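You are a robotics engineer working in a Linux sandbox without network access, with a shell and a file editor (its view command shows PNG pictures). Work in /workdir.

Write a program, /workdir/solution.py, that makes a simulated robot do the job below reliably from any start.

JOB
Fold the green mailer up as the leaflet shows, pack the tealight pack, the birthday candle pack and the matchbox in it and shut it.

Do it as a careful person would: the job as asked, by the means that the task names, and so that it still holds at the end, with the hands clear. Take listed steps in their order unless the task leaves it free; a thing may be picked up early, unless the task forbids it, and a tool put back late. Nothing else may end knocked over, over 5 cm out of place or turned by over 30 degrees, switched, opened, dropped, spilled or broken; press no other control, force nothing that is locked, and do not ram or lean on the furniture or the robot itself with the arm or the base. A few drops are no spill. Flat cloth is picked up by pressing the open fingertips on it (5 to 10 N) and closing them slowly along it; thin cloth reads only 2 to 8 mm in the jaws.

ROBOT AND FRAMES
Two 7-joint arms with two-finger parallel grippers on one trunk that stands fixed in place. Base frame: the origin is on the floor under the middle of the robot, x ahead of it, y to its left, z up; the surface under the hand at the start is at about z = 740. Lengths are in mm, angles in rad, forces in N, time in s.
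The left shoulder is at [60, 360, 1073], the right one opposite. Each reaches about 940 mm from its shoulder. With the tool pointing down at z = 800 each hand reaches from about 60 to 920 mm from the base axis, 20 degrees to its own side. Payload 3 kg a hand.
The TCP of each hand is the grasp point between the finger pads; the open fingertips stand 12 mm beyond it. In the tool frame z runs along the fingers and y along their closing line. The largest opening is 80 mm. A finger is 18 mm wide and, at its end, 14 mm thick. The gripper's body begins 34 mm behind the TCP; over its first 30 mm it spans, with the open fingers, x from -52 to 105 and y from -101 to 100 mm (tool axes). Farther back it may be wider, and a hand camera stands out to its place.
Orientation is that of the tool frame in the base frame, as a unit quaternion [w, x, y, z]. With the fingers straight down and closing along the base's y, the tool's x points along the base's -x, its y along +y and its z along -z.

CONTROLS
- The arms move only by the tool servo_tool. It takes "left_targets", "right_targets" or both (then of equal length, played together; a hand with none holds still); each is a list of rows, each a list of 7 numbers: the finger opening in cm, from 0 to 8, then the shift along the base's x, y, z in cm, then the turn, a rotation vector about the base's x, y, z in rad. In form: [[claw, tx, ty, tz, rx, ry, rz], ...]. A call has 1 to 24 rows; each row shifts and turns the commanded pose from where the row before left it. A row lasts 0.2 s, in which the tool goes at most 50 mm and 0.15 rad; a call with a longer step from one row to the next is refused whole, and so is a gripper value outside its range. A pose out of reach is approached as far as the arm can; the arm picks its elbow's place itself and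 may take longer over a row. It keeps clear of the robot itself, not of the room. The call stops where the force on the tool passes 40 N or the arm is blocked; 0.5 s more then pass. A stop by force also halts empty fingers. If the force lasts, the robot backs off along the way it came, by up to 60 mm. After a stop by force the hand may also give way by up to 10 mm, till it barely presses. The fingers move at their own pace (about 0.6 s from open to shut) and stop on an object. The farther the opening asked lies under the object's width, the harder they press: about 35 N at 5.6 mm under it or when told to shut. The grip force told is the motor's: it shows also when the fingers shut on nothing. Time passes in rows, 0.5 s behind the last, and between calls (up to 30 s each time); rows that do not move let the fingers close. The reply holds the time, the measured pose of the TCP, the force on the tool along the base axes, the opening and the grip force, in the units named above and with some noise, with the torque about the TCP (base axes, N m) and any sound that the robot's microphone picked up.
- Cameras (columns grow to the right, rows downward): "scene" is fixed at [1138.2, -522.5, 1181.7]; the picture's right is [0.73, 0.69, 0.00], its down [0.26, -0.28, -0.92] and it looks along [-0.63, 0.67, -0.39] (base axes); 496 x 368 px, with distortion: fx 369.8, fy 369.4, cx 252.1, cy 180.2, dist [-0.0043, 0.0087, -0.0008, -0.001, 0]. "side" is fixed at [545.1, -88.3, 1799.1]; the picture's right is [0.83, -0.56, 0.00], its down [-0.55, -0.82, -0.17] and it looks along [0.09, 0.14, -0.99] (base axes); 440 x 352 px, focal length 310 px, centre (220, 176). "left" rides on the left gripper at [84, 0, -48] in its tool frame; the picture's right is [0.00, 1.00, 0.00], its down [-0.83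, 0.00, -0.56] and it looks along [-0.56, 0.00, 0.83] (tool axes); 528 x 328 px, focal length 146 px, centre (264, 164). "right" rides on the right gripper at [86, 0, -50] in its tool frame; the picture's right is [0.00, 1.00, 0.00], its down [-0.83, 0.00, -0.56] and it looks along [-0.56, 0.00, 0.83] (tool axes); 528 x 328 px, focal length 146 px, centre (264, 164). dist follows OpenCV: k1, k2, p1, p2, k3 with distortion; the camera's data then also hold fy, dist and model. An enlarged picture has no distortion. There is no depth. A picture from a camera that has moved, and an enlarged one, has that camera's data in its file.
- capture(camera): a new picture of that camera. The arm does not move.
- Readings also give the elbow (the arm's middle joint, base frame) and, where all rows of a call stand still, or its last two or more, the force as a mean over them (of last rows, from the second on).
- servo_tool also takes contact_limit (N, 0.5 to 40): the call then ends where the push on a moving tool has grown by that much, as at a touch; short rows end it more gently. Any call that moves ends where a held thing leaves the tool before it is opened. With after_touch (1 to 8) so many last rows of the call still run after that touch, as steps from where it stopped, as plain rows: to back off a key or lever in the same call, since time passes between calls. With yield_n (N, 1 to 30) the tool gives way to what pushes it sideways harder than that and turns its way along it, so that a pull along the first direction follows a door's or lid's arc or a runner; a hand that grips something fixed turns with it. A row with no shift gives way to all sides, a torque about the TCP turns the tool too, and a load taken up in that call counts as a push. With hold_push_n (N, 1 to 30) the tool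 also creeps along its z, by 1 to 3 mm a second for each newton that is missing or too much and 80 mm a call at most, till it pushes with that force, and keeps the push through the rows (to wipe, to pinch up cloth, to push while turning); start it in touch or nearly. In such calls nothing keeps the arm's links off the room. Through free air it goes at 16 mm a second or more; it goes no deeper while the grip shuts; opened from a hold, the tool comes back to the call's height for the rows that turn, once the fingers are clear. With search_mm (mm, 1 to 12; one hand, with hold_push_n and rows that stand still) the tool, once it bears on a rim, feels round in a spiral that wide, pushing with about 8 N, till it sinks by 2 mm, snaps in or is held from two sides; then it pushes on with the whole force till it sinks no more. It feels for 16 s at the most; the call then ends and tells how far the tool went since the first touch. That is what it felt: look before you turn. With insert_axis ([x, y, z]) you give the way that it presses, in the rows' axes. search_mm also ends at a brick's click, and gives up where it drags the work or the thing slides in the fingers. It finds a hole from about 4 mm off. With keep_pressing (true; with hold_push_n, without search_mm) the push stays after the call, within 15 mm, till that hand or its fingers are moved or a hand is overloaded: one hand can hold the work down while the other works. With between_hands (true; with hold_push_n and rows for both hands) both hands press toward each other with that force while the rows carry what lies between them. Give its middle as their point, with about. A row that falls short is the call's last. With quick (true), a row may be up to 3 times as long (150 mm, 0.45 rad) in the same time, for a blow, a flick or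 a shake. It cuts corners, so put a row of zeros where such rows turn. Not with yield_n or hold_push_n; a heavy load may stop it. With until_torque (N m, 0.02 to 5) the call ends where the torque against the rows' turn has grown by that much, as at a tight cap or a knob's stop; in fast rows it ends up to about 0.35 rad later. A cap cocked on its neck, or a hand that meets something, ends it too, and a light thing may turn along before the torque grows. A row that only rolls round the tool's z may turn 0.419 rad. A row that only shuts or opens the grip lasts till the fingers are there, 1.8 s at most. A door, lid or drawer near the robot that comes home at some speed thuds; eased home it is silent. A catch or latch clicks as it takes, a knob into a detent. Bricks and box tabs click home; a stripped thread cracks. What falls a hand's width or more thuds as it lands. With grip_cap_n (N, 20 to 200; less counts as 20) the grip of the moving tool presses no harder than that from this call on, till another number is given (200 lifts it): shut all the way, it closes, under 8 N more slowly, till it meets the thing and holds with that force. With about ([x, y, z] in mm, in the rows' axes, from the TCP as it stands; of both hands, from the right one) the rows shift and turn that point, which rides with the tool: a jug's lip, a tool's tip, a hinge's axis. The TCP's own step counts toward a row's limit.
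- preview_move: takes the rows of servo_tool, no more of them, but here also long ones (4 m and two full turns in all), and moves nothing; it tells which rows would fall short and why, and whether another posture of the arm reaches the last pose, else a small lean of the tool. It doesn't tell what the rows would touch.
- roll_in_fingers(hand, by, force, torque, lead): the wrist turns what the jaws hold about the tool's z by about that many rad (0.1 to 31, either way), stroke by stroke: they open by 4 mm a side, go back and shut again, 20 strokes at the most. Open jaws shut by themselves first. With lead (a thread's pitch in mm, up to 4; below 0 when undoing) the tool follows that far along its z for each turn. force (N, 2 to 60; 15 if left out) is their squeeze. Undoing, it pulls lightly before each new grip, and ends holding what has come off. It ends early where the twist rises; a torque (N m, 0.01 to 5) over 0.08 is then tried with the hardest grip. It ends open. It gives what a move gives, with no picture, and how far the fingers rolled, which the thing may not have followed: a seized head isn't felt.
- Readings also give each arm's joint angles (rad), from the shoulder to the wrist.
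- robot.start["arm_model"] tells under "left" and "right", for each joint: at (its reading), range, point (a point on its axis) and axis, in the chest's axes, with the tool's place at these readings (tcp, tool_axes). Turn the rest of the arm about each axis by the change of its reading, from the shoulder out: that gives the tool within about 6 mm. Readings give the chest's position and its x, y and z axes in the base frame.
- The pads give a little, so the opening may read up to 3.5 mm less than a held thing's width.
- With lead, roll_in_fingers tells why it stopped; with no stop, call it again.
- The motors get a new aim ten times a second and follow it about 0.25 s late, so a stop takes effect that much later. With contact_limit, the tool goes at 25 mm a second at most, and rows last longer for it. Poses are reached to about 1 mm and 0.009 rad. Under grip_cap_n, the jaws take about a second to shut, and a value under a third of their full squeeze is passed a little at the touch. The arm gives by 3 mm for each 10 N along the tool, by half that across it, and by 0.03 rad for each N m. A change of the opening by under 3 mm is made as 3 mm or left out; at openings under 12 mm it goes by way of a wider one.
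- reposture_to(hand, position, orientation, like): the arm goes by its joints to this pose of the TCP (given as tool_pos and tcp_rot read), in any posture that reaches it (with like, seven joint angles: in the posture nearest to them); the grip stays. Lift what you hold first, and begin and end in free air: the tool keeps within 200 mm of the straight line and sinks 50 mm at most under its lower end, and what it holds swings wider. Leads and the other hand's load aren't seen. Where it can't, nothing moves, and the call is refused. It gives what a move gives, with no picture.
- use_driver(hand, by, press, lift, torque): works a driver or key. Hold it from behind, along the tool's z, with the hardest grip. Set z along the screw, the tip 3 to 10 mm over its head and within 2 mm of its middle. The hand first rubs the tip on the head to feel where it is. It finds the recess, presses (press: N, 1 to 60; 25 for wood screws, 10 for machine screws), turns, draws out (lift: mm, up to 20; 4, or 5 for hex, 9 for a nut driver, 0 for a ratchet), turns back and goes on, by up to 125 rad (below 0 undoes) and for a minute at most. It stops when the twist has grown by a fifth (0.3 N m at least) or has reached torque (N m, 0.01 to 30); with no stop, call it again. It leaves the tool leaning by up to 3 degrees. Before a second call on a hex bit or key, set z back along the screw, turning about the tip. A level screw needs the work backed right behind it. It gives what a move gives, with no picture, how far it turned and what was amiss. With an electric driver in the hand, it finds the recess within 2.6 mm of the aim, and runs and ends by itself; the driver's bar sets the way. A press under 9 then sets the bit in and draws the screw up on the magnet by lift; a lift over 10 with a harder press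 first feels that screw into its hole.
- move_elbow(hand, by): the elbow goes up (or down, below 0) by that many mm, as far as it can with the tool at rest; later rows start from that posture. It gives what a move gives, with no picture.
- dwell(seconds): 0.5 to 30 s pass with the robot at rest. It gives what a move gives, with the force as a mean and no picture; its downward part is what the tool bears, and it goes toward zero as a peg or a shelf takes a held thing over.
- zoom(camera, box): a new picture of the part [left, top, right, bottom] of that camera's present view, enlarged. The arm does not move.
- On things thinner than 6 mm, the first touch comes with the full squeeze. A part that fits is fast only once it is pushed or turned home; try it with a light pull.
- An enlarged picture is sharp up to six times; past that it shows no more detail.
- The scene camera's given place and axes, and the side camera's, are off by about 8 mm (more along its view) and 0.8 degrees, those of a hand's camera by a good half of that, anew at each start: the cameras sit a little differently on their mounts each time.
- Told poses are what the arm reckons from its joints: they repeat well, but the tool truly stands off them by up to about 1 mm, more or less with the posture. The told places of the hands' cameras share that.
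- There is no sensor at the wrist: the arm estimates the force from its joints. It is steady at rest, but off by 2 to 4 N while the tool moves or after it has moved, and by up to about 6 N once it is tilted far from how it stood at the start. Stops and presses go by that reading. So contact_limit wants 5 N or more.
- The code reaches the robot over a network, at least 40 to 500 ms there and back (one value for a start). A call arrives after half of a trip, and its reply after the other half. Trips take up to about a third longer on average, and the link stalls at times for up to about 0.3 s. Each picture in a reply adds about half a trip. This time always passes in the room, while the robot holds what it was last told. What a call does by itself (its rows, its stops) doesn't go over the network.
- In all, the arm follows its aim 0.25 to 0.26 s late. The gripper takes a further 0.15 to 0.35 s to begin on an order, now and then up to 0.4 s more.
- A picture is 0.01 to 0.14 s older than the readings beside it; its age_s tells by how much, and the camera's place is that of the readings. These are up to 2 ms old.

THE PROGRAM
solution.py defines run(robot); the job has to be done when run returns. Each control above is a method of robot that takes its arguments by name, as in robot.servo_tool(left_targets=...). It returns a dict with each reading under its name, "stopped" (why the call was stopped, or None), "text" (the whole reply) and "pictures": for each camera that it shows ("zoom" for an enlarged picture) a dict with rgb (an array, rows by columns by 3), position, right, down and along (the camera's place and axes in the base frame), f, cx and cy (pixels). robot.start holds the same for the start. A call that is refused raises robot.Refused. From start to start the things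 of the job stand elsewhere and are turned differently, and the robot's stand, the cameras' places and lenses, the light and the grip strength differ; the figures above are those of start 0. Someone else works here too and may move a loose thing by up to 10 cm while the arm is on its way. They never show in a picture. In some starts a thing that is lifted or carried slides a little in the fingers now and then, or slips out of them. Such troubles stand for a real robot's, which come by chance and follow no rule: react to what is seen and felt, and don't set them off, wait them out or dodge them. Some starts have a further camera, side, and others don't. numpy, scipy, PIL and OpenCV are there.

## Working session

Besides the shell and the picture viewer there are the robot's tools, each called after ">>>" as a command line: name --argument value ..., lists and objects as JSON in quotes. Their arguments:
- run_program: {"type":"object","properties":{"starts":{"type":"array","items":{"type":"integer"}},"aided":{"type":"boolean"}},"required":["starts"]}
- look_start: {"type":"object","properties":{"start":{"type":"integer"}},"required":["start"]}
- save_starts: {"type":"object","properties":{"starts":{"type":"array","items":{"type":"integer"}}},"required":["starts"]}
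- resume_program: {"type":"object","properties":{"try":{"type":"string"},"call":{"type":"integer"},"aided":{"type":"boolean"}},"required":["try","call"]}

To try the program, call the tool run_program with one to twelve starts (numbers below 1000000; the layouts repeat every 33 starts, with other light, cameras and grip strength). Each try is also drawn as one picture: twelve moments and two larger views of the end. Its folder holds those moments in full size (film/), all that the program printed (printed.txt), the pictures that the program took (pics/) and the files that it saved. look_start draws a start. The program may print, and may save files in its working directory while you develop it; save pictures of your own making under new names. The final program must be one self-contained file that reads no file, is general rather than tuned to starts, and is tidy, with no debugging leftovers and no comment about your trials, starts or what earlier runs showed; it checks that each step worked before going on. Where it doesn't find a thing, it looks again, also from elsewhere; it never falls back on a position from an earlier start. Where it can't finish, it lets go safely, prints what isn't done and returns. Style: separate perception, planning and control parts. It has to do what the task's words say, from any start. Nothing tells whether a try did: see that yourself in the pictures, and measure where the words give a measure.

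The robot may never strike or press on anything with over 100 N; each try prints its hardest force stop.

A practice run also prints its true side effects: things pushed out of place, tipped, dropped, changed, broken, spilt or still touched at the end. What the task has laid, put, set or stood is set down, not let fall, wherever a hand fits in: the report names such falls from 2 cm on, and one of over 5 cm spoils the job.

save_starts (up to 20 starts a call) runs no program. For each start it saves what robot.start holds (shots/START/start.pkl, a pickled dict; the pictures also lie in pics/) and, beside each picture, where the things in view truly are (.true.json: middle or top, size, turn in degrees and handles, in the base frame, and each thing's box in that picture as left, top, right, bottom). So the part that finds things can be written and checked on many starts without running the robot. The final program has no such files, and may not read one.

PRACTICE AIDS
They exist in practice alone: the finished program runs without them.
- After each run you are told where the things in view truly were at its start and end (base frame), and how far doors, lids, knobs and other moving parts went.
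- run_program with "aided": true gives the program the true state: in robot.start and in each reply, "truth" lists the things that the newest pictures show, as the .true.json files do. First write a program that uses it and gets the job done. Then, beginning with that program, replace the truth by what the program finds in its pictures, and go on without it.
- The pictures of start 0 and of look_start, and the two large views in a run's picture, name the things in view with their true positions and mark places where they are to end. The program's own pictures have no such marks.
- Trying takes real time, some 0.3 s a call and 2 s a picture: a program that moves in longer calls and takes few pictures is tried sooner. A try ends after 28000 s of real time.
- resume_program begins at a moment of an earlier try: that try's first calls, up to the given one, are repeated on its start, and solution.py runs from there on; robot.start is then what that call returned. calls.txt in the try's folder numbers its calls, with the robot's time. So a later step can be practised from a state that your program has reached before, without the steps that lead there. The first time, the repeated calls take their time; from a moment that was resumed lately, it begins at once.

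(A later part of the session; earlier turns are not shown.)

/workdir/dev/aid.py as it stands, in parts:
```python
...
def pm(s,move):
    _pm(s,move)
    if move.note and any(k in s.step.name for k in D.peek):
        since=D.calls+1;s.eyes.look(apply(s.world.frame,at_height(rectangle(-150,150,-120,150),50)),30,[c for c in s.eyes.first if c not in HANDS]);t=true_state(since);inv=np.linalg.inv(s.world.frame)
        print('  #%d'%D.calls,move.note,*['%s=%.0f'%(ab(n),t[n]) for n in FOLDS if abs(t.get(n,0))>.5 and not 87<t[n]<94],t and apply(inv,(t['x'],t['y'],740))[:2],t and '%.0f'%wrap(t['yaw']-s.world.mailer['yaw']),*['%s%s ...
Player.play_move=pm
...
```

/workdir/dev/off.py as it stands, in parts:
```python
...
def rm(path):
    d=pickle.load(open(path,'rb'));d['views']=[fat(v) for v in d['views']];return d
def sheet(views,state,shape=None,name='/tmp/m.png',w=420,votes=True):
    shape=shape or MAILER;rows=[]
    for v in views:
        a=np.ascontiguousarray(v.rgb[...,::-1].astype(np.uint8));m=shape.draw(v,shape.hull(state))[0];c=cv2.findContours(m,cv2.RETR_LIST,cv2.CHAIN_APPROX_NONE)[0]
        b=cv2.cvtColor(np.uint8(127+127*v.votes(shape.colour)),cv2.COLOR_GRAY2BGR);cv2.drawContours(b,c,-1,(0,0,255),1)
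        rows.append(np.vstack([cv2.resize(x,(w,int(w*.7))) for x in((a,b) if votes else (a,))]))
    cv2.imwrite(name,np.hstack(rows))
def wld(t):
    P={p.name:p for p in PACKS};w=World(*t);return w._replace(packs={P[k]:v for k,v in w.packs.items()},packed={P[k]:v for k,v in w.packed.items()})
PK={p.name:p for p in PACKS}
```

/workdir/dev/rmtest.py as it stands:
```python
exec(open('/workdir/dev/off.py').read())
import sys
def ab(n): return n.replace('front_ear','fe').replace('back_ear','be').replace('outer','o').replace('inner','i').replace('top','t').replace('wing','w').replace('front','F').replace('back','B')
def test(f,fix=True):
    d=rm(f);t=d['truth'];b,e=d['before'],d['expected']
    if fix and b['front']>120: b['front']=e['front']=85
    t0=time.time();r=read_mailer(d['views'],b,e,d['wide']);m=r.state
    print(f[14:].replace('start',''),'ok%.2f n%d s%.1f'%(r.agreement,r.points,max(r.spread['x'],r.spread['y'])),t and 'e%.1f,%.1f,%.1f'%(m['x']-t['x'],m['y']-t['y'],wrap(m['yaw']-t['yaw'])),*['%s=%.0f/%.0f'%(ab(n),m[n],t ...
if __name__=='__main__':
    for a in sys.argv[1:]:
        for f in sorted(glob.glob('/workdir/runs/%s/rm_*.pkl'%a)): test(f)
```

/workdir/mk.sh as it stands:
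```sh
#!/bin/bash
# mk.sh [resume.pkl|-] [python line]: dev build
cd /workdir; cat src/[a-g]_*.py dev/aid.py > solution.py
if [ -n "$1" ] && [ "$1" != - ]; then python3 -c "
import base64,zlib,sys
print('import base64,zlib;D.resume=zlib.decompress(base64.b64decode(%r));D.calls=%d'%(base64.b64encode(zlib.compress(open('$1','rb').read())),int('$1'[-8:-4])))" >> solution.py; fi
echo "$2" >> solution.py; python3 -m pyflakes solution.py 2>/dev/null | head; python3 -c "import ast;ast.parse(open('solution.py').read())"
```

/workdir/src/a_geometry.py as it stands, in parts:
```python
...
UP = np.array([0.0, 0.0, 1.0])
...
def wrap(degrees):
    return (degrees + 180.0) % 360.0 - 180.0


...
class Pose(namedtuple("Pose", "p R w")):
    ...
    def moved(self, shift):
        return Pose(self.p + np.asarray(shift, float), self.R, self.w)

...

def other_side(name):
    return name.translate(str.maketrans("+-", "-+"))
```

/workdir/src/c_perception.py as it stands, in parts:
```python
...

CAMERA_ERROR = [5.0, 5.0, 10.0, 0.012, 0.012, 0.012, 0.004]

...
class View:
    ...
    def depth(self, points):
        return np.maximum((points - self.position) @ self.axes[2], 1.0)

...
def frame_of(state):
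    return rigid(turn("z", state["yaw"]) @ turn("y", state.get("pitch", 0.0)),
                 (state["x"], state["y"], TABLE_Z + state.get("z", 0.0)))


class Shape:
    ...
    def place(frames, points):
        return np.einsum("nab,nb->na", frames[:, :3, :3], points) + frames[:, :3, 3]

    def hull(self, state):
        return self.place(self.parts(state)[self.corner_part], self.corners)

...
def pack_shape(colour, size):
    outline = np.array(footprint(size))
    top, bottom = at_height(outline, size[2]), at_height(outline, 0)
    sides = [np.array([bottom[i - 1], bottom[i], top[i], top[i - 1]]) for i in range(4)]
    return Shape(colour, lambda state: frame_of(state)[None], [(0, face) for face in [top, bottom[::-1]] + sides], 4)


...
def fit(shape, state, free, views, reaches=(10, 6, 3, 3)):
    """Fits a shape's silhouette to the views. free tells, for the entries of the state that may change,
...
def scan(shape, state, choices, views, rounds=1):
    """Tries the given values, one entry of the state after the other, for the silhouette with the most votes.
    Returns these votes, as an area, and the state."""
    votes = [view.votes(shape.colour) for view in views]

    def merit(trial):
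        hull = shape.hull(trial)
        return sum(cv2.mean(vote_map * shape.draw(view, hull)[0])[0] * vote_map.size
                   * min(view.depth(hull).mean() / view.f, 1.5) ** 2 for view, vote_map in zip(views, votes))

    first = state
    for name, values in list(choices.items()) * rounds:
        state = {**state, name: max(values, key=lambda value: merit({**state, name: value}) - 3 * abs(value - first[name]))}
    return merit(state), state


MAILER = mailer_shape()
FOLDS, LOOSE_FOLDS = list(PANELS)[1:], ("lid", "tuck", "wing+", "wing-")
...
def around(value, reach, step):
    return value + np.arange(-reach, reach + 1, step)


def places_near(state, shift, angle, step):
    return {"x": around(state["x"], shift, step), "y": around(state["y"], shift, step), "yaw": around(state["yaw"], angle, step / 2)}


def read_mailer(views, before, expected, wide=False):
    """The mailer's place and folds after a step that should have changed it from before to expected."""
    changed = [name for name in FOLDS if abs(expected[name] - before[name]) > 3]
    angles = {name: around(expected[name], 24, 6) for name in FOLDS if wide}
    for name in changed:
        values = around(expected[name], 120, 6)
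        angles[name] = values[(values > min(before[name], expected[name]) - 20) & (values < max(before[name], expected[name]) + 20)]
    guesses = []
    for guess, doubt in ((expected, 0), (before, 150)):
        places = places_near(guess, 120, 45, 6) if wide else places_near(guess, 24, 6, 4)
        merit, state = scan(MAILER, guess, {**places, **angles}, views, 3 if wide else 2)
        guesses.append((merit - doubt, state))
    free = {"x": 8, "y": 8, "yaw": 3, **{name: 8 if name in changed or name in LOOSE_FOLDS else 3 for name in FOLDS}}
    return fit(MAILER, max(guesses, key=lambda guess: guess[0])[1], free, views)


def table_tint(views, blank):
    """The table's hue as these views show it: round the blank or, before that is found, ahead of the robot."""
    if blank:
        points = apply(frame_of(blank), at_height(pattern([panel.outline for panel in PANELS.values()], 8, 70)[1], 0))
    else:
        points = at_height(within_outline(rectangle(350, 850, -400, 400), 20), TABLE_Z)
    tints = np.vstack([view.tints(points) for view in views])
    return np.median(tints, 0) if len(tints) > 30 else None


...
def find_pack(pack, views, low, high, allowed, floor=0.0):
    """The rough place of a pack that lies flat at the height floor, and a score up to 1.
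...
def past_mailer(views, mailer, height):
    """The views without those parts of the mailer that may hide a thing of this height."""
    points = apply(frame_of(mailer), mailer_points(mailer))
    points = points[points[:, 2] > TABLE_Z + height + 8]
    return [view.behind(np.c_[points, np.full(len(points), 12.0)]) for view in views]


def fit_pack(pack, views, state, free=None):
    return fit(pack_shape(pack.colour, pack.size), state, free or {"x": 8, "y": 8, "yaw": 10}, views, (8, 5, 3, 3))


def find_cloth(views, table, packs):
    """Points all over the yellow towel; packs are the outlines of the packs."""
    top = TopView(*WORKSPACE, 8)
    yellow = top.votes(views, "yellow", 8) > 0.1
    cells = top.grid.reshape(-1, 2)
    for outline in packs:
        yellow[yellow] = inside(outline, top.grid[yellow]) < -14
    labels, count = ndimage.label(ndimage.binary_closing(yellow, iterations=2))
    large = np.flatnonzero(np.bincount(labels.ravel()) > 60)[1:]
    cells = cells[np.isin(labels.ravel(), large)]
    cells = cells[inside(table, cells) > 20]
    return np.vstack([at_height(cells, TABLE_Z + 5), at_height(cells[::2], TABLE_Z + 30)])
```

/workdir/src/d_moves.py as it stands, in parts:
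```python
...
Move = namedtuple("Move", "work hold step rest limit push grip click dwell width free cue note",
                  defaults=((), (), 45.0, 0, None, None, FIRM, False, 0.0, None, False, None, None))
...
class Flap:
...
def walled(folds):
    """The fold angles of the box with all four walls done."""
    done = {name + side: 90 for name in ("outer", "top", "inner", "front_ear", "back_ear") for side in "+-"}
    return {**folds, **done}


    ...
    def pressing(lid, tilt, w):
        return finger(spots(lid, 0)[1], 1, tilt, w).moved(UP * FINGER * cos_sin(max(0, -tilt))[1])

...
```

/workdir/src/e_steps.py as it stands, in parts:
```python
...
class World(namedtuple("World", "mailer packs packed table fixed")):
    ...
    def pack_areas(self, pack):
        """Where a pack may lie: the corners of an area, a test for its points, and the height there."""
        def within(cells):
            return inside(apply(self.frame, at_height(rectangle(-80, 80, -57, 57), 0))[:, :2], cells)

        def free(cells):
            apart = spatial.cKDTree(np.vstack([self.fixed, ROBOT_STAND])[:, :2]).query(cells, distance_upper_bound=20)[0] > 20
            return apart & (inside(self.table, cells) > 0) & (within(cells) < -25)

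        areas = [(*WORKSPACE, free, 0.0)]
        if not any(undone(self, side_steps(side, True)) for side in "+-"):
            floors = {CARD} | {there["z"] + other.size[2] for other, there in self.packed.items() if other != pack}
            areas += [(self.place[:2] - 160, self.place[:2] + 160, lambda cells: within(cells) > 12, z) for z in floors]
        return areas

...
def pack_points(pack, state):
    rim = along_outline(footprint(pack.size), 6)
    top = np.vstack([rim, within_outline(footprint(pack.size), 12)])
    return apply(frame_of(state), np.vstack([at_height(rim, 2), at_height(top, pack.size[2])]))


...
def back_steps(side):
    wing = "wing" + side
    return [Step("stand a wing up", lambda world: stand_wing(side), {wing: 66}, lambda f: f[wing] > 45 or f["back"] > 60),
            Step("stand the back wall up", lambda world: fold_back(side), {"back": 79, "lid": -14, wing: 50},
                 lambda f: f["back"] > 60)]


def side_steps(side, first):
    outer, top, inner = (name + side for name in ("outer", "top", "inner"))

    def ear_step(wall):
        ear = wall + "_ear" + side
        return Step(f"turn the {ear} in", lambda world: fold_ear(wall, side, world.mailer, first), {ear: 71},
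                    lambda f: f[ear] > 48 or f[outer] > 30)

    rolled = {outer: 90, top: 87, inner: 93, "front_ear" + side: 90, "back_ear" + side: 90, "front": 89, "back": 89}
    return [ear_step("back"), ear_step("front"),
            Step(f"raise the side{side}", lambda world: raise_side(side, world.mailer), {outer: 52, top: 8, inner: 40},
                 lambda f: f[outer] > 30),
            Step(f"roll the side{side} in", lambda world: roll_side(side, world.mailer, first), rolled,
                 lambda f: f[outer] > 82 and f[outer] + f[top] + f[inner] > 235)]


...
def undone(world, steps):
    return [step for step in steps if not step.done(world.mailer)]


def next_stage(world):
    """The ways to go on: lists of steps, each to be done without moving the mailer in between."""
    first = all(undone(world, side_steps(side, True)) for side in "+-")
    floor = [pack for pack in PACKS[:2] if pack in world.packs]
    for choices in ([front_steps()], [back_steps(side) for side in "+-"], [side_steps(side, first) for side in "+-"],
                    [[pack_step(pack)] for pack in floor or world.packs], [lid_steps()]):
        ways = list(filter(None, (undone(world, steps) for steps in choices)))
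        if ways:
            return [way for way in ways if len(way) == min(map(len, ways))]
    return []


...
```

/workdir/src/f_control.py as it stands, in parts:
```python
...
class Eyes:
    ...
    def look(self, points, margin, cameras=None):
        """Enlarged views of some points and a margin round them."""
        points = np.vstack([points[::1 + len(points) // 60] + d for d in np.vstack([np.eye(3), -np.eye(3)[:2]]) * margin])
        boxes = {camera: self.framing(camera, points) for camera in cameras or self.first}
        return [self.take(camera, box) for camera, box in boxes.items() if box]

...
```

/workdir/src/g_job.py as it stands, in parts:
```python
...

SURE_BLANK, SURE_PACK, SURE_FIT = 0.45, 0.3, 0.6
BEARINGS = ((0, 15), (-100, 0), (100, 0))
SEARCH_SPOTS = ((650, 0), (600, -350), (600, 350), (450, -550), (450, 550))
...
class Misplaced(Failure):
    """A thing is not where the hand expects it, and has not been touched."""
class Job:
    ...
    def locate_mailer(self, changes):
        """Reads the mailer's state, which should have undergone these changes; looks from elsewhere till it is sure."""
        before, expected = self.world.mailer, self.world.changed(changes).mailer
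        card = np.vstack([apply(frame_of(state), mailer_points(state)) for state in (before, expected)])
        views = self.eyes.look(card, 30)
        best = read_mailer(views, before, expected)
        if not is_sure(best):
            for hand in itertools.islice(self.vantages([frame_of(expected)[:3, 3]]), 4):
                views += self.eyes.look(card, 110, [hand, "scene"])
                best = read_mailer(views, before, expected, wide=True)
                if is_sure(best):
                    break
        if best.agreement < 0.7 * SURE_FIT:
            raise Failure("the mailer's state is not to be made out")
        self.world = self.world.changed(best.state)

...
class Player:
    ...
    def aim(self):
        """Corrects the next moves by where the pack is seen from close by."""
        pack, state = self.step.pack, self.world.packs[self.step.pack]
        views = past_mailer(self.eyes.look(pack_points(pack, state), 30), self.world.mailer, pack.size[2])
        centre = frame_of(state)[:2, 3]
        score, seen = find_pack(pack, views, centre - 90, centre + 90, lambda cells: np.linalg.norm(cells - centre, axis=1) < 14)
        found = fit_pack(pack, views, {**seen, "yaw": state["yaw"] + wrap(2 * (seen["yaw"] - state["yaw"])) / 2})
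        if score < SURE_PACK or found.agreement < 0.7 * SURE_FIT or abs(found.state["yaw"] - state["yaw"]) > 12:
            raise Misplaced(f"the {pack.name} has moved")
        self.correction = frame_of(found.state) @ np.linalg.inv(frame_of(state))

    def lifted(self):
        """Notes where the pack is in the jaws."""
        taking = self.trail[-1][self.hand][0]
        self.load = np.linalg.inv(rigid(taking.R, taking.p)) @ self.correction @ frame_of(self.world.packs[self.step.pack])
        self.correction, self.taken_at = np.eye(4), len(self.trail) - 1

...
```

```bash
cd /workdir && sed -i 's/;w.hide(\(.*\));w.tag/;w=w.behind(\1);w.tag/; s/;w.hide(\(.*\));V.append/;w=w.behind(\1);V.append/' dev/off.py && cat > dev/aa.py <<'E'
exec(open('/workdir/dev/off.py').read())
import sys
d=rm(sorted(glob.glob('/workdir/runs/%s/aa_*.pkl'%sys.argv[1]))[int(sys.argv[2])]);w=wld(d['world']);pack=PK[d['pack']];state=w.packs[pack];V=past_mailer(d['views'],w.mailer,pack.size[2])
centre=frame_of(state)[:2,3]
score,seen=find_pack(pack,V,centre-90,centre+90,lambda cells: np.linalg.norm(cells-centre,axis=1)<14);R=lambda s:{k:round(float(v),1) for k,v in s.items()};print(R(state),score,R(seen))
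f=fit_pack(pack,V,{**seen, "yaw": state["yaw"] + wrap(2 * (seen["yaw"] - state["yaw"])) / 2});print(R(f.state),R(f.spread),f[2:],d['truth']['centre'])
sheet(V,state,pack_shape(pack.colour,pack.size),w=380)
E
python3 dev/aa.py 081_start8 -1
```

```text
{'x': 812.0, 'y': 33.8, 'yaw': -42.6, 'z': 0.0} 0.19855433702468872 {'x': 806.0, 'y': 39.8, 'yaw': -45.0, 'z': 0.0}
{'x': 812.6, 'y': 33.1, 'yaw': -42.6, 'z': 0.0} {'x': 0.6, 'y': 0.5, 'yaw': 1.5} (np.float64(0.5175438596491229), 59) [812.0, 34.0, 748.0]
```

View /tmp/m.png

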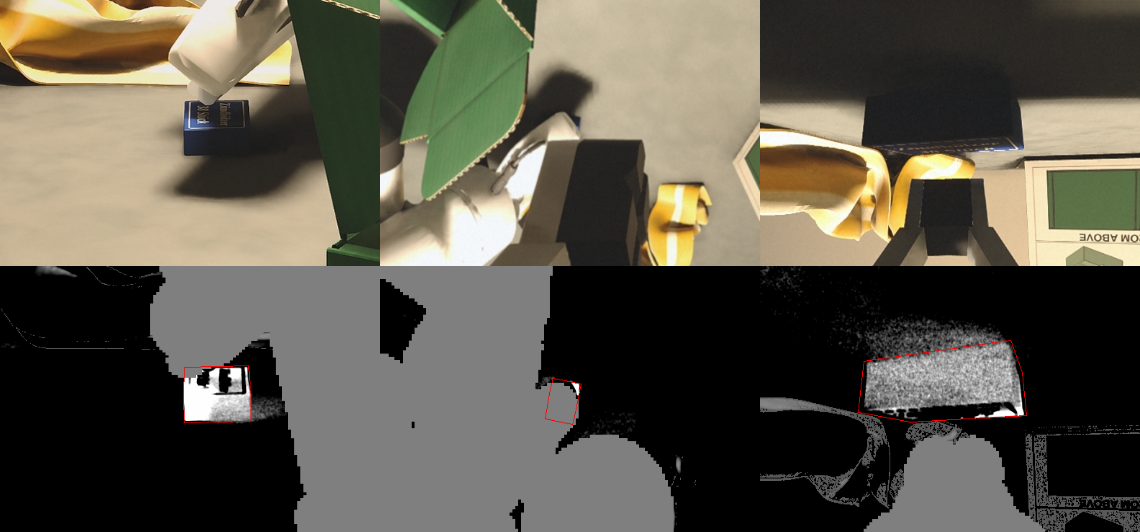

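```bash
cd /workdir && python3 - <<'E'
p='src/g_job.py';s=open(p).read()
a=s.index("        views = past_mailer(self.eyes.look(pack_points(pack, state), 30)");b=s.index("    def lifted")
s=s[:a]+'''        views = past_mailer(self.eyes.look(pack_points(pack, state), 50), self.world.mailer, pack.size[2])
        seen = recheck_pack(pack, views, state)
        if seen is None:
            raise Misplaced(f"the {pack.name} has moved")
        self.correction = frame_of(seen) @ np.linalg.inv(frame_of(state))

'''+s[b:]
s=s.replace("SURE_BLANK, SURE_PACK, SURE_FIT = 0.45, 0.3, 0.6\n","")
s=s.replace("0.7 * SURE_FIT","FAIR_FIT")
open(p,'w').write(s)
p='src/c_perception.py';s=open(p).read()
s=s.replace('''def find_cloth(''','''def recheck_pack(pack, views, state):
    """A pack's state on the table, refined from close by; None where it has left that place."""
    def best_within(reach):
        return find_pack(pack, views, centre - 120, centre + 120, lambda cells: np.linalg.norm(cells - centre, axis=1) < reach)

    centre = frame_of(state)[:2, 3]
    (score, seen), (rival, _) = best_within(12), best_within(70)
    if score < 0.05 or rival > max(score + 0.05, SURE_PACK):
        return None
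    turned = wrap(2 * (seen["yaw"] - state["yaw"])) / 2
    if score > SURE_PACK and abs(turned) > 18:
        return None
    found = fit_pack(pack, views, {**seen, "yaw": state["yaw"] + turned} if score > SURE_PACK else state)
    return found.state if found.agreement > FAIR_FIT else state


def find_cloth(''')
s=s.replace('''CAMERA_ERROR = ''','''SURE_BLANK, SURE_PACK, SURE_FIT, FAIR_FIT = 0.45, 0.3, 0.6, 0.42
CAMERA_ERROR = ''',1)
open(p,'w').write(s)
E
./mk.sh runs/081_start8/w_0492.pkl
```

```text
(no output)
```

>>> resume_program --try "081_start8" --call 492 --aided true

```text
start 8: the program ran to its end; ended at 1114 s after 163 calls; force stops 0; side effects: none; picture: runs/082_start8/film.png
truly, at the start (base frame, mm): green mailer middle [536.0, 137.0, 741.0], turned -71.0 degrees; tealight pack middle [744.0, -168.0, 749.0], turned 167.0 degrees; green mailer inside top [540.0, 139.0, 743.0], turned -71.0 degrees; birthday candle pack middle [743.0, -15.0, 748.0], turned 124.0 degrees; matchbox middle [812.0, 34.0, 748.0], turned 137.0 degrees; green mailer left back ear middle [586.0, 272.0, 741.0], turned to 0.0 degrees (shut 90.0, open 0.0); green mailer left wall top middle [486.0, 286.0, 741.0], turned to 0.0 degrees (shut 90.0, open 0.0); green mailer left outer wall middle [498.0, 252.0, 741.0], turned to -0.0 degrees (shut 90.0, open 0.0); green mailer left inner wall middle [475.0, 319.0, 741.0], turned to 0.0 degrees (shut 90.0, open 0.0); green mailer left lid wing middle [676.0, 292.0, 741.0], turned to 0.0 degrees (shut 90.0, open 0.0); green mailer back wall middle [623.0, 167.0, 741.0], turned to -0.0 degrees (shut 90.0, open 0.0); green mailer right inner wall middle [598.0, -45.0, 741.0], turned to 0.0 degrees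 (shut 90.0, open 0.0); green mailer left front ear middle [415.0, 214.0, 741.0], turned to -0.0 degrees (shut 90.0, open 0.0); green mailer right wall top middle [587.0, -11.0, 741.0], turned to 0.0 degrees (shut 90.0, open 0.0); green mailer lid middle [708.0, 196.0, 741.0], turned to -0.0 degrees (shut 90.0, open 0.0); green mailer right outer wall middle [575.0, 23.0, 741.0], turned to -0.0 degrees (shut 90.0, open 0.0)
truly, at the end (base frame, mm): green mailer middle [501.0, 119.0, 741.0], turned -74.0 degrees; tealight pack middle [512.0, 97.0, 752.0], turned 16.0 degrees; green mailer inside top [505.0, 120.0, 743.0], turned -74.0 degrees; birthday candle pack middle [497.0, 145.0, 751.0], turned 16.0 degrees; matchbox middle [507.0, 96.0, 770.0], turned 19.0 degrees; green mailer tuck flap middle [448.0, 104.0, 804.0], turned to 100.7 degrees (shut 90.0, open 0.0); green mailer lid middle [503.0, 120.0, 820.0], turned to 75.6 degrees (shut 90.0, open 0.0); green mailer left wall top middle [478.0, 201.0, 807.0], turned to 88.7 degrees (shut 90.0, open 0.0); green mailer front wall middle [444.0, 103.0, 774.0], turned to 89.4 degrees (shut 90.0, open 0.0); green mailer left lid wing middle [476.0, 193.0, 796.0], turned to 88.8 degrees (shut 90.0, open 0.0); green mailer right wall top middle [524.0, 37.0, 807.0], turned to 83.5 degrees (shut 90.0, open 0.0); green mailer left outer wall middle [477.0, 204.0, 774.0], turned to 89.6 degrees (shut 90.0, open 0.0); green mailer right lid wing middle [518.0, 44.0, 796.0], turned to 89.1 degrees (shut 90.0, open 0.0); green mailer right inner wall middle [523.0, 41.0, 775.0], turned to 95.9 degrees (shut 90.0, open 0.0); green mailer right outer wall middle [525.0, 34.0, 774.0], turned to 89.6 degrees (shut 90.0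, open 0.0); green mailer back wall middle [557.0, 135.0, 774.0], turned to 91.0 degrees (shut 90.0, open 0.0)
truly, parts that move: green mailer left back ear turns from 90 (shut) to 0 (open) degrees: 0 at the start, 0 to 89.5 on the way, 89.5 at the end; green mailer left wall top turns from 90 (shut) to 0 (open) degrees: 0 at the start, 0 to 88.9 on the way, 88.7 at the end; green mailer left outer wall turns from 90 (shut) to 0 (open) degrees: -0 at the start, -0 to 89.6 on the way, 89.6 at the end; green mailer left inner wall turns from 90 (shut) to 0 (open) degrees: 0 at the start, 0 to 90.7 on the way, 90.7 at the end; green mailer left lid wing turns from 90 (shut) to 0 (open) degrees: 0 at the start, 0 to 151.8 on the way, 88.8 at the end; green mailer back wall turns from 90 (shut) to 0 (open) degrees: -0 at the start, -0 to 91.2 on the way, 91 at the end; green mailer right inner wall turns from 90 (shut) to 0 (open) degrees: 0 at the start, 0 to 95.9 on the way, 95.9 at the end; green mailer left front ear turns from 90 (shut) to 0 (open) degrees: -0 at the start, -0 to 89.5 on the way, 89.5 at the end
#496 move matchbox r0.6 a[ 1. -1.] ok0.81 e0,1,-0 t+=94/84 p2,1,-0
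#521 pack matchbox r0.9 a[1. 2.] c[-1. -0.] ok0.72 e0,0,-0 t+=94/84 t-=98/89 IN 22,-3,22,93 true [23.  -3.3 30. ]
#558 wing+ r1.0 ok0.74 e0,0,-0 t+=94/84 w+=88 be-=77/90 t-=99/89
#581 wing- l1.0 ok0.89 e0,1,0 t+=93/84 be-=77/90 t-=98/89 w-=88
#604 tuck flap l1.0 ok0.61 e1,-0,-0 tuck=68 t+=93/84 t-=97/89
#627 shut lid l1.0 ok0.66W e1,-0,-0 lid=119/76 tuck=99 t+=93/84 w+=96/89 fe-=104 be-=101 t-=120/89 i-=65/91 w-=114/89
The mailer is folded, packed and shut.
```

```bash
cd /workdir && cat > /tmp/t.py <<'E'
__name__='x';exec(open('/workdir/dev/rmtest.py').read())
F=sorted(glob.glob('/workdir/runs/082_start8/rm_*.pkl'))
for f in F[-4:]: d,r=test(f)
d,r=test([f for f in F if not rm(f)['wide']][-1])
sheet(d['views'],{**d['expected'],**d['truth']},w=400)
E
python3 /tmp/t.py; sed -n 625,660p runs/082_start8/calls.txt | cut -c1-80 | tr '\n' ';'
```

```text
082_8/rm_0604.pkl ok0.89 n594 s0.4 e0.4,1.1,0.0 be+=85/90 t+=93/84 w+=85/89 be-=77/90 t-=98/89 w-=88/88 0.5s
082_8/rm_0627.pkl ok0.61 n633 s0.3 e0.7,-0.3,-0.2 tuck=68/69 t+=93/84 t-=97/89 0.6s
082_8/rm_0652.pkl ok0.57 n509 s0.3 e-0.2,-0.3,-0.5 lid=110/76 tuck=90/101 t+=93/84 t-=97/89 0.6s
082_8/rm_0655.pkl ok0.66 n897 s0.3 e0.9,-0.0,-0.3 lid=119/76 tuck=99/101 t+=93/84 w+=96/89 t-=120/89 i-=65/91 w-=114/89 3.9s
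082_8/rm_0652.pkl ok0.57 n509 s0.3 e-0.2,-0.3,-0.5 lid=110/76 tuck=90/101 t+=93/84 t-=97/89 0.6s
625 1047.7 s zoom;626 1048.1 s zoom;627 1048.5 s zoom;628 1052.0 s reposture_to;629 1053.3 s servo_tool;630 1054.6 s servo_tool;631 1054.9 s zoom;632 1055.3 s zoom;633 1055.7 s zoom;634 1056.0 s zoom;635 1060.8 s servo_tool;636 1064.2 s servo_tool;637 1071.0 s dwell;638 1076.2 s servo_tool;639 1079.0 s servo_tool;640 1082.8 s servo_tool;641 1085.0 s servo_tool;642 1087.7 s servo_tool;643 1091.3 s servo_tool;644 1093.0 s servo_tool;645 1097.0 s servo_tool;646 1103.7 s dwell;647 1106.3 s servo_tool;648 1108.1 s servo_tool;649 1108.3 s zoom;650 1108.7 s zoom;651 1109.1 s zoom;652 1109.5 s zoom;653 1113.5 s reposture_to;654 1113.8 s zoom;655 1114.2 s zoom;
```

View /tmp/m.png

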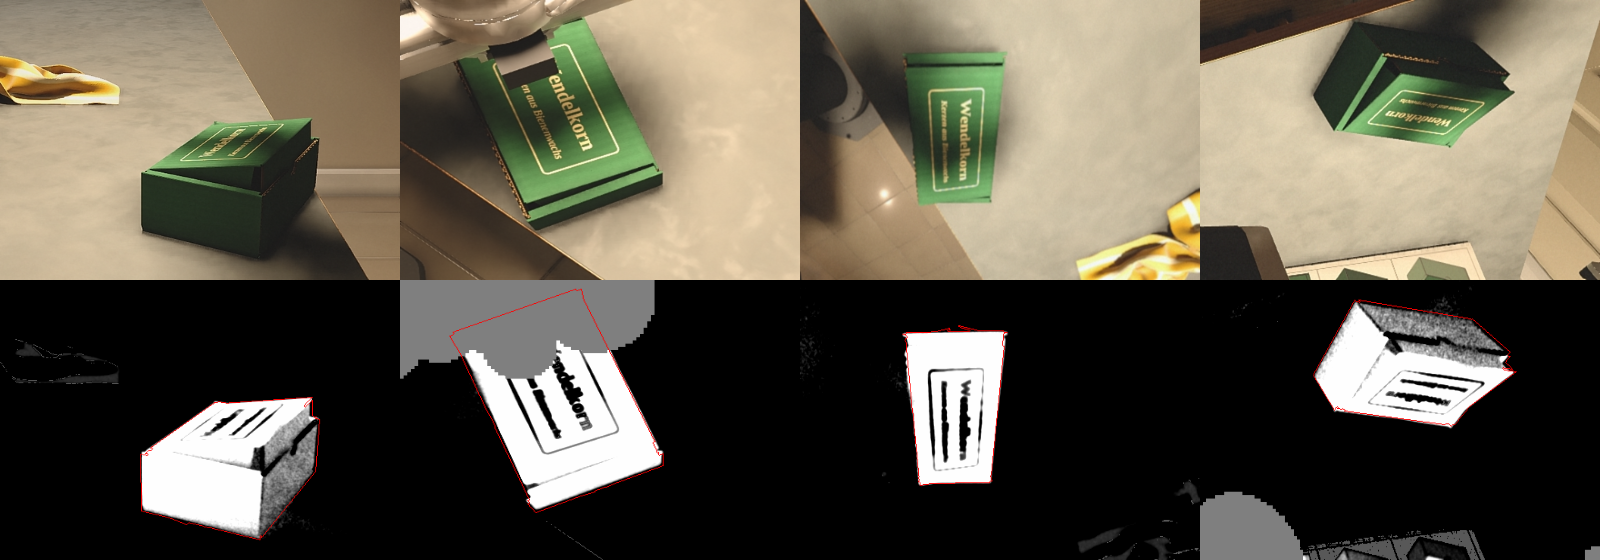

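```bash
cd /workdir && python3 - <<'E'
p='src/c_perception.py';s=open(p).read()
s=s.replace('''    Returns these votes, as an area, and the state."""
    votes = [view.votes(shape.colour) for view in views]
''','''    Returns these votes, as an area, and the state. Print and other narrow gaps in the colour do not count."""
    widths = [1 + 2 * round(min(7 * view.f / view.depth(shape.hull(state)).mean(), 20)) for view in views]
    votes = [cv2.morphologyEx(view.votes(shape.colour), cv2.MORPH_CLOSE, np.ones((n, n))) for view, n in zip(views, widths)]
''')
a=s.index("def read_mailer");b=s.index("def table_tint")
s=s[:a]+'''def read_mailer(views, before, expected, wide=False):
    """The mailer's place and folds after a step that should have changed it from before to expected."""
    changed = [name for name in FOLDS if abs(expected[name] - before[name]) > 3]
    movable = [name for name in FOLDS if wide or name not in latched_folds(before)]
    angles = {}
    for name in movable if wide else changed:
        low, high = sorted((before[name], expected[name]))
        values = around(expected[name], 150, 5)
        angles[name] = values[(values > low - 22) & (values < min(high + 22, 125 if name == "tuck" else 94))]
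    guesses = []
    for guess, doubt in ((expected, 0), (before, 150)):
        places = places_near(guess, 120, 45, 6) if wide else places_near(guess, 24, 6, 4)
        merit, state = scan(MAILER, guess, {**places, **angles}, views, 3 if wide else 2)
        guesses.append((merit - doubt, state))
    free = {"x": 8, "y": 8, "yaw": 3, **{name: 8 if name in changed or name in LOOSE_FOLDS else 3 for name in movable}}
    found = fit(MAILER, max(guesses, key=lambda guess: guess[0])[1], free, views)
    return found._replace(state={**found.state, **latched_folds(found.state)})


'''+s[b:]
open(p,'w').write(s)
p='src/a_geometry.py';s=open(p).read()
s=s.replace('''def other_side(''','''def side_folds(side):
    """The fold angles of a finished side."""
    return {name + side: 90.0 for name in ("outer", "top", "inner", "front_ear", "back_ear")}


def is_latched(folds, side):
    return folds["outer" + side] > 82 and sum(folds[name + side] for name in ("outer", "top", "inner")) > 240


def latched_folds(folds):
    return {name: angle for side in "+-" if is_latched(folds, side) for name, angle in side_folds(side).items()}


def other_side(''')
open(p,'w').write(s)
p='src/e_steps.py';s=open(p).read()
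s=s.replace('''    rolled = {outer: 90, top: 87, inner: 93, "front_ear" + side: 90, "back_ear" + side: 90, "front": 89, "back": 89}
''','''    rolled = {**side_folds(side), "front": 89, "back": 89}
''')
s=s.replace('''rolled,
                 lambda f: f[outer] > 82 and f[outer] + f[top] + f[inner] > 235)]''','''rolled,
                 lambda f: is_latched(f, side))]''')
s=s.replace("{outer: 52, top: 8, inner: 40}","{outer: 45, top: 12, inner: 33}").replace("{wing: 66}","{wing: 63}").replace('"lid": -14, wing: 50','"lid": -11, wing: 47')
s=s.replace('''if not any(undone(self, side_steps(side, True)) for side in "+-"):''','''if all(is_latched(self.mailer, side) for side in "+-"):''')
s=s.replace('''first = all(undone(world, side_steps(side, True)) for side in "+-")''','''first = not latched_folds(world.mailer)''')
open(p,'w').write(s)
p='src/d_moves.py';s=open(p).read()
s=s.replace('''    done = {name + side: 90 for name in ("outer", "top", "inner", "front_ear", "back_ear") for side in "+-"}
    return {**folds, **done}''','''    return {**folds, **side_folds("+"), **side_folds("-")}''')
open(p,'w').write(s)
E
python3 dev/rmtest.py 079_start8 082_start8 | cut -c7- | awk 'NR<13 || NR>19'; ./mk.sh runs/082_start8/w_0627.pkl "D.peek=['shut'];D.stop='shut'"
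```

```text
rm_0083.pkl ok0.92 n888 s0.2 e0.7,-0.4,-0.1 F=86/85 0.5s
rm_0109.pkl ok0.81 n566 s0.3 e1.0,0.9,-0.2 w-=62/63 0.4s
rm_0136.pkl ok0.88 n649 s0.3 e0.8,0.2,-0.4 B=79/79 lid=-9/-10 w-=46/47 0.5s
rm_0157.pkl ok0.90 n713 s0.3 e0.2,0.3,-0.3 be+=65/71 0.5s
rm_0176.pkl ok0.90 n781 s0.3 e-0.1,0.9,-0.3 fe+=86/75 0.5s
rm_0207.pkl ok0.84 n631 s0.3 e0.9,-0.2,-0.0 o+=45/46 i+=35/36 0.5s
rm_0245.pkl ok0.78 n549 s0.4 e0.3,0.3,0.0 B=90/90 be+=90/90 o+=90/90 t+=90/89 i+=90/90 0.6s
rm_0262.pkl ok0.86 n793 s0.3 e0.3,1.4,-0.4 0.3s
rm_0286.pkl ok0.86 n681 s0.3 e0.3,1.1,0.2 be-=40/66 w-=62/69 0.5s
rm_0310.pkl ok0.78 n625 s0.3 e0.5,1.0,0.1 fe-=70/73 0.4s
rm_0342.pkl ok0.68 n520 s0.3 e0.8,0.4,0.2 t+=90/84 fe-=70/86 be-=63/83 o-=46/43 t-=3/20 i-=39/25 0.6s
rm_0380.pkl ok0.69 n570 s0.4 e0.1,0.7,0.0 t+=90/84 fe-=90/90 be-=90/90 o-=90/90 t-=90/89 i-=90/90 0.7s
rm_0551.pkl ok0.70 n697 s0.3 e-0.0,0.4,-0.4 t+=90/84 i+=90/96 0.3s
rm_0581.pkl ok0.71 n568 s0.3 e0.2,1.1,-0.3 t+=90/84 i+=90/96 w+=87/89 0.5s
rm_0604.pkl ok0.86 n573 s0.4 e0.3,0.6,0.1 t+=90/84 i+=90/96 w-=88/88 0.3s
rm_0627.pkl ok0.60 n606 s0.3 e0.5,-0.2,-0.2 tuck=68/69 t+=90/84 i+=90/96 0.5s
rm_0652.pkl ok0.58 n568 s0.3 e-0.1,-0.4,-0.5 lid=78/76 tuck=99/101 t+=90/84 i+=90/96 0.5s
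rm_0655.pkl ok0.68 n1006 s0.3 e0.6,0.3,-0.1 lid=77/76 tuck=99/101 t+=90/84 i+=90/96 w+=74/89 w-=94/89 3.3s
```

>>> resume_program --try "082_start8" --call 627 --aided true

```text
start 8: the program ran to its end; ended at 1121 s after 43 calls; force stops 0; side effects: none; picture: runs/083_start8/film.png
truly, at the start (base frame, mm): green mailer middle [536.0, 137.0, 741.0], turned -71.0 degrees; tealight pack middle [744.0, -168.0, 749.0], turned 167.0 degrees; green mailer inside top [540.0, 139.0, 743.0], turned -71.0 degrees; birthday candle pack middle [743.0, -15.0, 748.0], turned 124.0 degrees; matchbox middle [812.0, 34.0, 748.0], turned 137.0 degrees; green mailer left back ear middle [586.0, 272.0, 741.0], turned to 0.0 degrees (shut 90.0, open 0.0); green mailer left wall top middle [486.0, 286.0, 741.0], turned to 0.0 degrees (shut 90.0, open 0.0); green mailer left outer wall middle [498.0, 252.0, 741.0], turned to -0.0 degrees (shut 90.0, open 0.0); green mailer left inner wall middle [475.0, 319.0, 741.0], turned to 0.0 degrees (shut 90.0, open 0.0); green mailer left lid wing middle [676.0, 292.0, 741.0], turned to 0.0 degrees (shut 90.0, open 0.0); green mailer back wall middle [623.0, 167.0, 741.0], turned to -0.0 degrees (shut 90.0, open 0.0); green mailer right inner wall middle [598.0, -45.0, 741.0], turned to 0.0 degrees (shut 90.0, open 0.0); green mailer left front ear middle [415.0, 214.0, 741.0], turned to -0.0 degrees (shut 90.0, open 0.0); green mailer right wall top middle [587.0, -11.0, 741.0], turned to 0.0 degrees (shut 90.0, open 0.0); green mailer lid middle [708.0, 196.0, 741.0], turned to -0.0 degrees (shut 90.0, open 0.0); green mailer right outer wall middle [575.0, 23.0, 741.0], turned to -0.0 degrees (shut 90.0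, open 0.0)
truly, at the end (base frame, mm): green mailer middle [501.0, 118.0, 741.0], turned -74.0 degrees; tealight pack middle [512.0, 97.0, 752.0], turned 15.0 degrees; green mailer inside top [505.0, 119.0, 743.0], turned -74.0 degrees; birthday candle pack middle [496.0, 144.0, 751.0], turned 16.0 degrees; matchbox middle [507.0, 95.0, 770.0], turned 18.0 degrees; green mailer tuck flap middle [448.0, 103.0, 804.0], turned to 100.8 degrees (shut 90.0, open 0.0); green mailer lid middle [503.0, 118.0, 820.0], turned to 75.4 degrees (shut 90.0, open 0.0); green mailer left wall top middle [478.0, 200.0, 807.0], turned to 88.7 degrees (shut 90.0, open 0.0); green mailer front wall middle [444.0, 102.0, 774.0], turned to 89.4 degrees (shut 90.0, open 0.0); green mailer left lid wing middle [476.0, 191.0, 797.0], turned to 88.8 degrees (shut 90.0, open 0.0); green mailer left inner wall middle [479.0, 196.0, 775.0], turned to 90.7 degrees (shut 90.0, open 0.0); green mailer right wall top middle [524.0, 36.0, 807.0], turned to 83.5 degrees (shut 90.0, open 0.0); green mailer left outer wall middle [477.0, 203.0, 774.0], turned to 89.6 degrees (shut 90.0, open 0.0); green mailer right lid wing middle [518.0, 42.0, 797.0], turned to 89.1 degrees (shut 90.0, open 0.0); green mailer right inner wall middle [523.0, 39.0, 775.0], turned to 95.9 degrees (shut 90.0, open 0.0); green mailer right outer wall middle [525.0, 33.0, 774.0], turned to 89.6 degrees (shut 90.0, open 0.0)
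truly, parts that move: green mailer left back ear turns from 90 (shut) to 0 (open) degrees: 0 at the start, 0 to 0 on the way, 0 at the end; green mailer left wall top turns from 90 (shut) to 0 (open) degrees: 0 at the start, 0 to 88.8 on the way, 88.7 at the end; green mailer left outer wall turns from 90 (shut) to 0 (open) degrees: -0 at the start, -0 to 89.6 on the way, 89.6 at the end; green mailer left inner wall turns from 90 (shut) to 0 (open) degrees: 0 at the start, 0 to 90.7 on the way, 90.7 at the end; green mailer left lid wing turns from 90 (shut) to 0 (open) degrees: 0 at the start, 0 to 151.8 on the way, 88.8 at the end; green mailer back wall turns from 90 (shut) to 0 (open) degrees: -0 at the start, -0 to 91.2 on the way, 91 at the end; green mailer right inner wall turns from 90 (shut) to 0 (open) degrees: 0 at the start, 0 to 95.9 on the way, 95.9 at the end; green mailer left front ear turns from 90 (shut) to 0 (open) degrees: -0 at the start, -0 to -0 on the way, -0 at the end
  #647 in lid=64 tuck=127 t+=84 i+=96 [ -0.9 -12.1] 0 l[0.3 1.5 2.6] r[-0.9 -1.  -0.8] w 49.1 60.2
  #650 apart lid=63 tuck=109 t+=84 i+=96 [ -0.3 -14.6] 0 l[-1.3  1.1  2. ] r[-0.6 -0.9 -0.7] w 66.1 60.2
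  #653 low lid=82 tuck=98 t+=84 i+=96 [ -0.7 -16.2] 0 l[-0.3  1.2  4.5] r[-1.  -1.1 -0.4] w 65.7 60.2
  #657 level t+=84 i+=96 [ -0.7 -12.5] 0 l[-1.6  1.3 -0.3] r[-1.4 -1.6  0. ] w 22.0 60.2
  #661 shut t+=84 i+=96 [  0.1 -12.2] -0 l[-4.8 -2.9 15.7] r[-1.2 -1.4  0. ] w 21.6 60.2
#631 shut lid l1.0 ok0.68W e0,0,-0 lid=77 tuck=99 t+=90/84 w+=74/89 fe-=90 be-=90
```

```bash
cd /workdir && tail -22 runs/076_start8/printed.txt | cut -c1-210; diff <(sed -n '/^def shut_lid/,/^    return scripts/p' runs/076_start8/solution.py) <(sed -n '/^def shut_lid/,/^    return scripts/p' src/d_moves.py); for r in 073 074 075; do echo $r; tail -3 runs/${r}_start8/printed.txt | cut -c1-210; done
```

```text
plan (0, {'work': 'right', 'hold': 'left'}, 1.03) 0.2s
#145 pushed | tuck=-3 wing-=82 lid=-13 wing+=151 top+=85 | box [ 0.1 -1.6  1. ] -0 0 | l[-1.7 -0.2  2.4] r[ 0.5 -0.8  1.4] w 2.8 0.0
#151 wing | tuck=-4 wing-=82 lid=-12 wing+=89 top+=85 | box [ 0.1 -1.6  1. ] -0 0 | l[-1.4  1.1 -1.4] r[-3.6 -0.1  1.2] w 59.9 0.0
plan (0, {'work': 'left', 'hold': 'right'}, 1.03) 0.2s
#166 pushed | tuck=-4 wing-=152 lid=-12 wing+=89 top+=85 | box [-0.1 -0.2  1. ] -0 0 | l[ 0.4 -1.3  0.8] r[-0.6 -0.7  2.7] w 0.0 2.8
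#172 wing | tuck=-4 wing-=88 lid=-12 wing+=89 top+=85 | box [-0.1 -0.2  1. ] -0 0 | l[ 0.8 -0.5  0. ] r[-1.6 -1.2 -1.9] w 0.0 59.6
plan (0, {'work': 'left', 'hold': 'right'}, 1.04) 0.1s
#186 turned | tuck=119 wing-=88 lid=-36 wing+=89 top+=85 | box [-1.  -0.1  5. ] 0 3 | l[-0.1  4.   6.6] r[0.1 0.3 1.6] w 2.9 59.6
#192 tuck | tuck=68 wing-=88 lid=-19 wing+=89 top+=85 | box [-2.1 -2.   1. ] 0 0 | l[-0.2 -0.3 -0.1] r[-0.3  0.7  1.6] w 50.4 59.6
tealight pack [24.3  3.7  0. ] -90
birthday candle pack [-25.   2.   0.] -90
matchbox [24.7 -3.3  0. ] -90
plan (0, {'work': 'left', 'hold': 'right'}, 1.05) 0.3s
STOP stopped in row 6 (left hand): the held thing left the tool; the commanded pose is now the measured o
#212 in | tuck=129 wing-=88 lid=63 wing+=89 top+=85 | box [  1.7 -14.4   1. ] -0 0 | l[ 1.1 -0.4  5.1] r[0.  0.  0.4] w 49.6 59.6
#215 apart | tuck=112 wing-=88 lid=62 wing+=89 top+=85 | box [  1.4 -17.4   1. ] -0 0 | l[0.8 1.9 3. ] r[0.1 0.1 0.2] w 66.4 59.6
#218 low | tuck=97 wing-=89 lid=82 wing+=89 top+=85 | box [  1.4 -17.4   1. ] -0 0 | l[-2.8 -0.4  5.4] r[ 0.4 -0.3  0.3] w 65.8 59.6
#222 level | tuck=92 wing-=89 lid=88 wing+=89 top+=85 | box [  0.8 -13.3   1. ] -0 0 | l[0.2 2.2 0.2] r[ 0.4 -0.8  0.5] w 22.1 59.6
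#225 p15 | tuck=91 wing-=89 lid=92 wing+=89 top+=85 | box [  0.8 -13.3   1. ] -0 0 | l[-3.2 -2.1 15. ] r[ 0.4 -0.6  0.5] w 22.0 59.6
#229 shut | tuck=91 wing-=89 lid=92 wing+=89 top+=85 | box [  0.8 -13.3   1. ] -0 0 | l[-6.  -5.8 29.2] r[ 0.6 -0.3  0.4] w 21.4 59.6
#233 shut | tuck=90 wing-=89 lid=91 wing+=89 top+=85 | box [  0.8 -13.3   1. ] -0 0 | l[1.3 1.2 0. ] r[-0.1  0.4  0.4] w 22.1 59.6
#236 later | tuck=90 wing-=89 lid=91 wing+=89 top+=85 | box [  0.8 -13.3   1. ] -0 0 | l[ 1.   1.2 -0.1] r[0.  0.5 0.5] w 22.1 59.6
39,40c39
<                  Move(work=[pressing(90, 0, 22)], push=15.0, rest=15, note="p15"),
<                  Move(work=[pressing(90, 0, 22)], push=28.0, rest=15, dwell=6.0, note="shut"),
---
>                  Move(work=[pressing(90, 0, 22)], push=16.0, rest=15, dwell=6.0, note="shut"),
073
#31 shut | tuck=99 lid=84 wing+=90 wing-=89 top+=85 | box [  1.7 -17.4   1. ] -0 0 | l[-1.3 -1.3 13.3] r[-0.3  0.3  0.4] w 67.6 59.6
#35 shut | tuck=94 lid=52 wing+=90 wing-=88 top+=85 | box [  1.6 -18.4   1. ] -0 0 | l[-1.2  0.4 -1. ] r[0.3 0.2 0. ] w 65.9 59.6
#38 later | tuck=94 lid=52 wing+=90 wing-=88 top+=85 | box [  1.6 -18.4   1. ] -0 0 | l[-1.   0.3 -0.5] r[ 0.4  0.2 -0.1] w 65.9 59.6
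074
#37 shut | tuck=94 lid=85 wing+=90 wing-=89 top+=85 | box [  2.1 -13.4   1. ] -0 0 | l[-3.2  0.5 26.8] r[-2.1 -1.5  0. ] w 22.0 59.6
#41 shut | tuck=102 lid=72 wing+=90 wing-=89 top+=85 | box [  1.  -14.3   1. ] -0 0 | l[-3.3  0.3 -3. ] r[-1.8 -0.7  0. ] w 21.8 59.6
#44 later | tuck=102 lid=72 wing+=90 wing-=89 top+=85 | box [  1.  -14.3   1. ] -0 0 | l[-3.8 -0.1 -2.7] r[-1.9 -1.1  0.1] w 21.8 59.6
075
plan (0, {'work': 'right', 'hold': 'left'}, 1.05) 0.1s
FAILURE the hand met something
#53 failed | tuck=-4 wing-=78? lid=-12 wing+=1 top+=85 | box [-0.3  0.2  1. ] -0 0 | l[0.3 1.  0.4] r[0.  1.6 1.1] w 45.9 59.8
```

```bash
cd /workdir && sed -i "s/and not 87<t\[n\]<94\]/and (n in('lid','tuck') or not 87<t[n]<94)]/; s/'%s=%.0f'%(ab(n),t\[n\]) for n in FOLDS if abs(t.get/'%s=%.1f'%(ab(n),t[n]) for n in FOLDS if abs(t.get/" dev/aid.py && python3 - <<'E'
p='src/d_moves.py';s=open(p).read()
s=s.replace('''Move(work=[pressing(90, 0, 22)], push=16.0, rest=15, dwell=6.0, note="shut"),''','''Move(work=[pressing(90, 0, 22)], push=16.0, rest=15, note="p16"),
                 Move(work=[pressing(90, 0, 22)], push=28.0, rest=15, dwell=6.0, note="shut"),
                 Move(work=[pressing(90, 0, 22).moved(UP * 2)], step=5, note="up2"),''')
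open(p,'w').write(s)
E
./mk.sh runs/082_start8/w_0627.pkl "D.peek=['shut'];D.stop='shut'"; grep -n "heard\|click" runs/076_start8/printed.txt runs/076_start8/calls.txt | head
```

```text
(no output)
```

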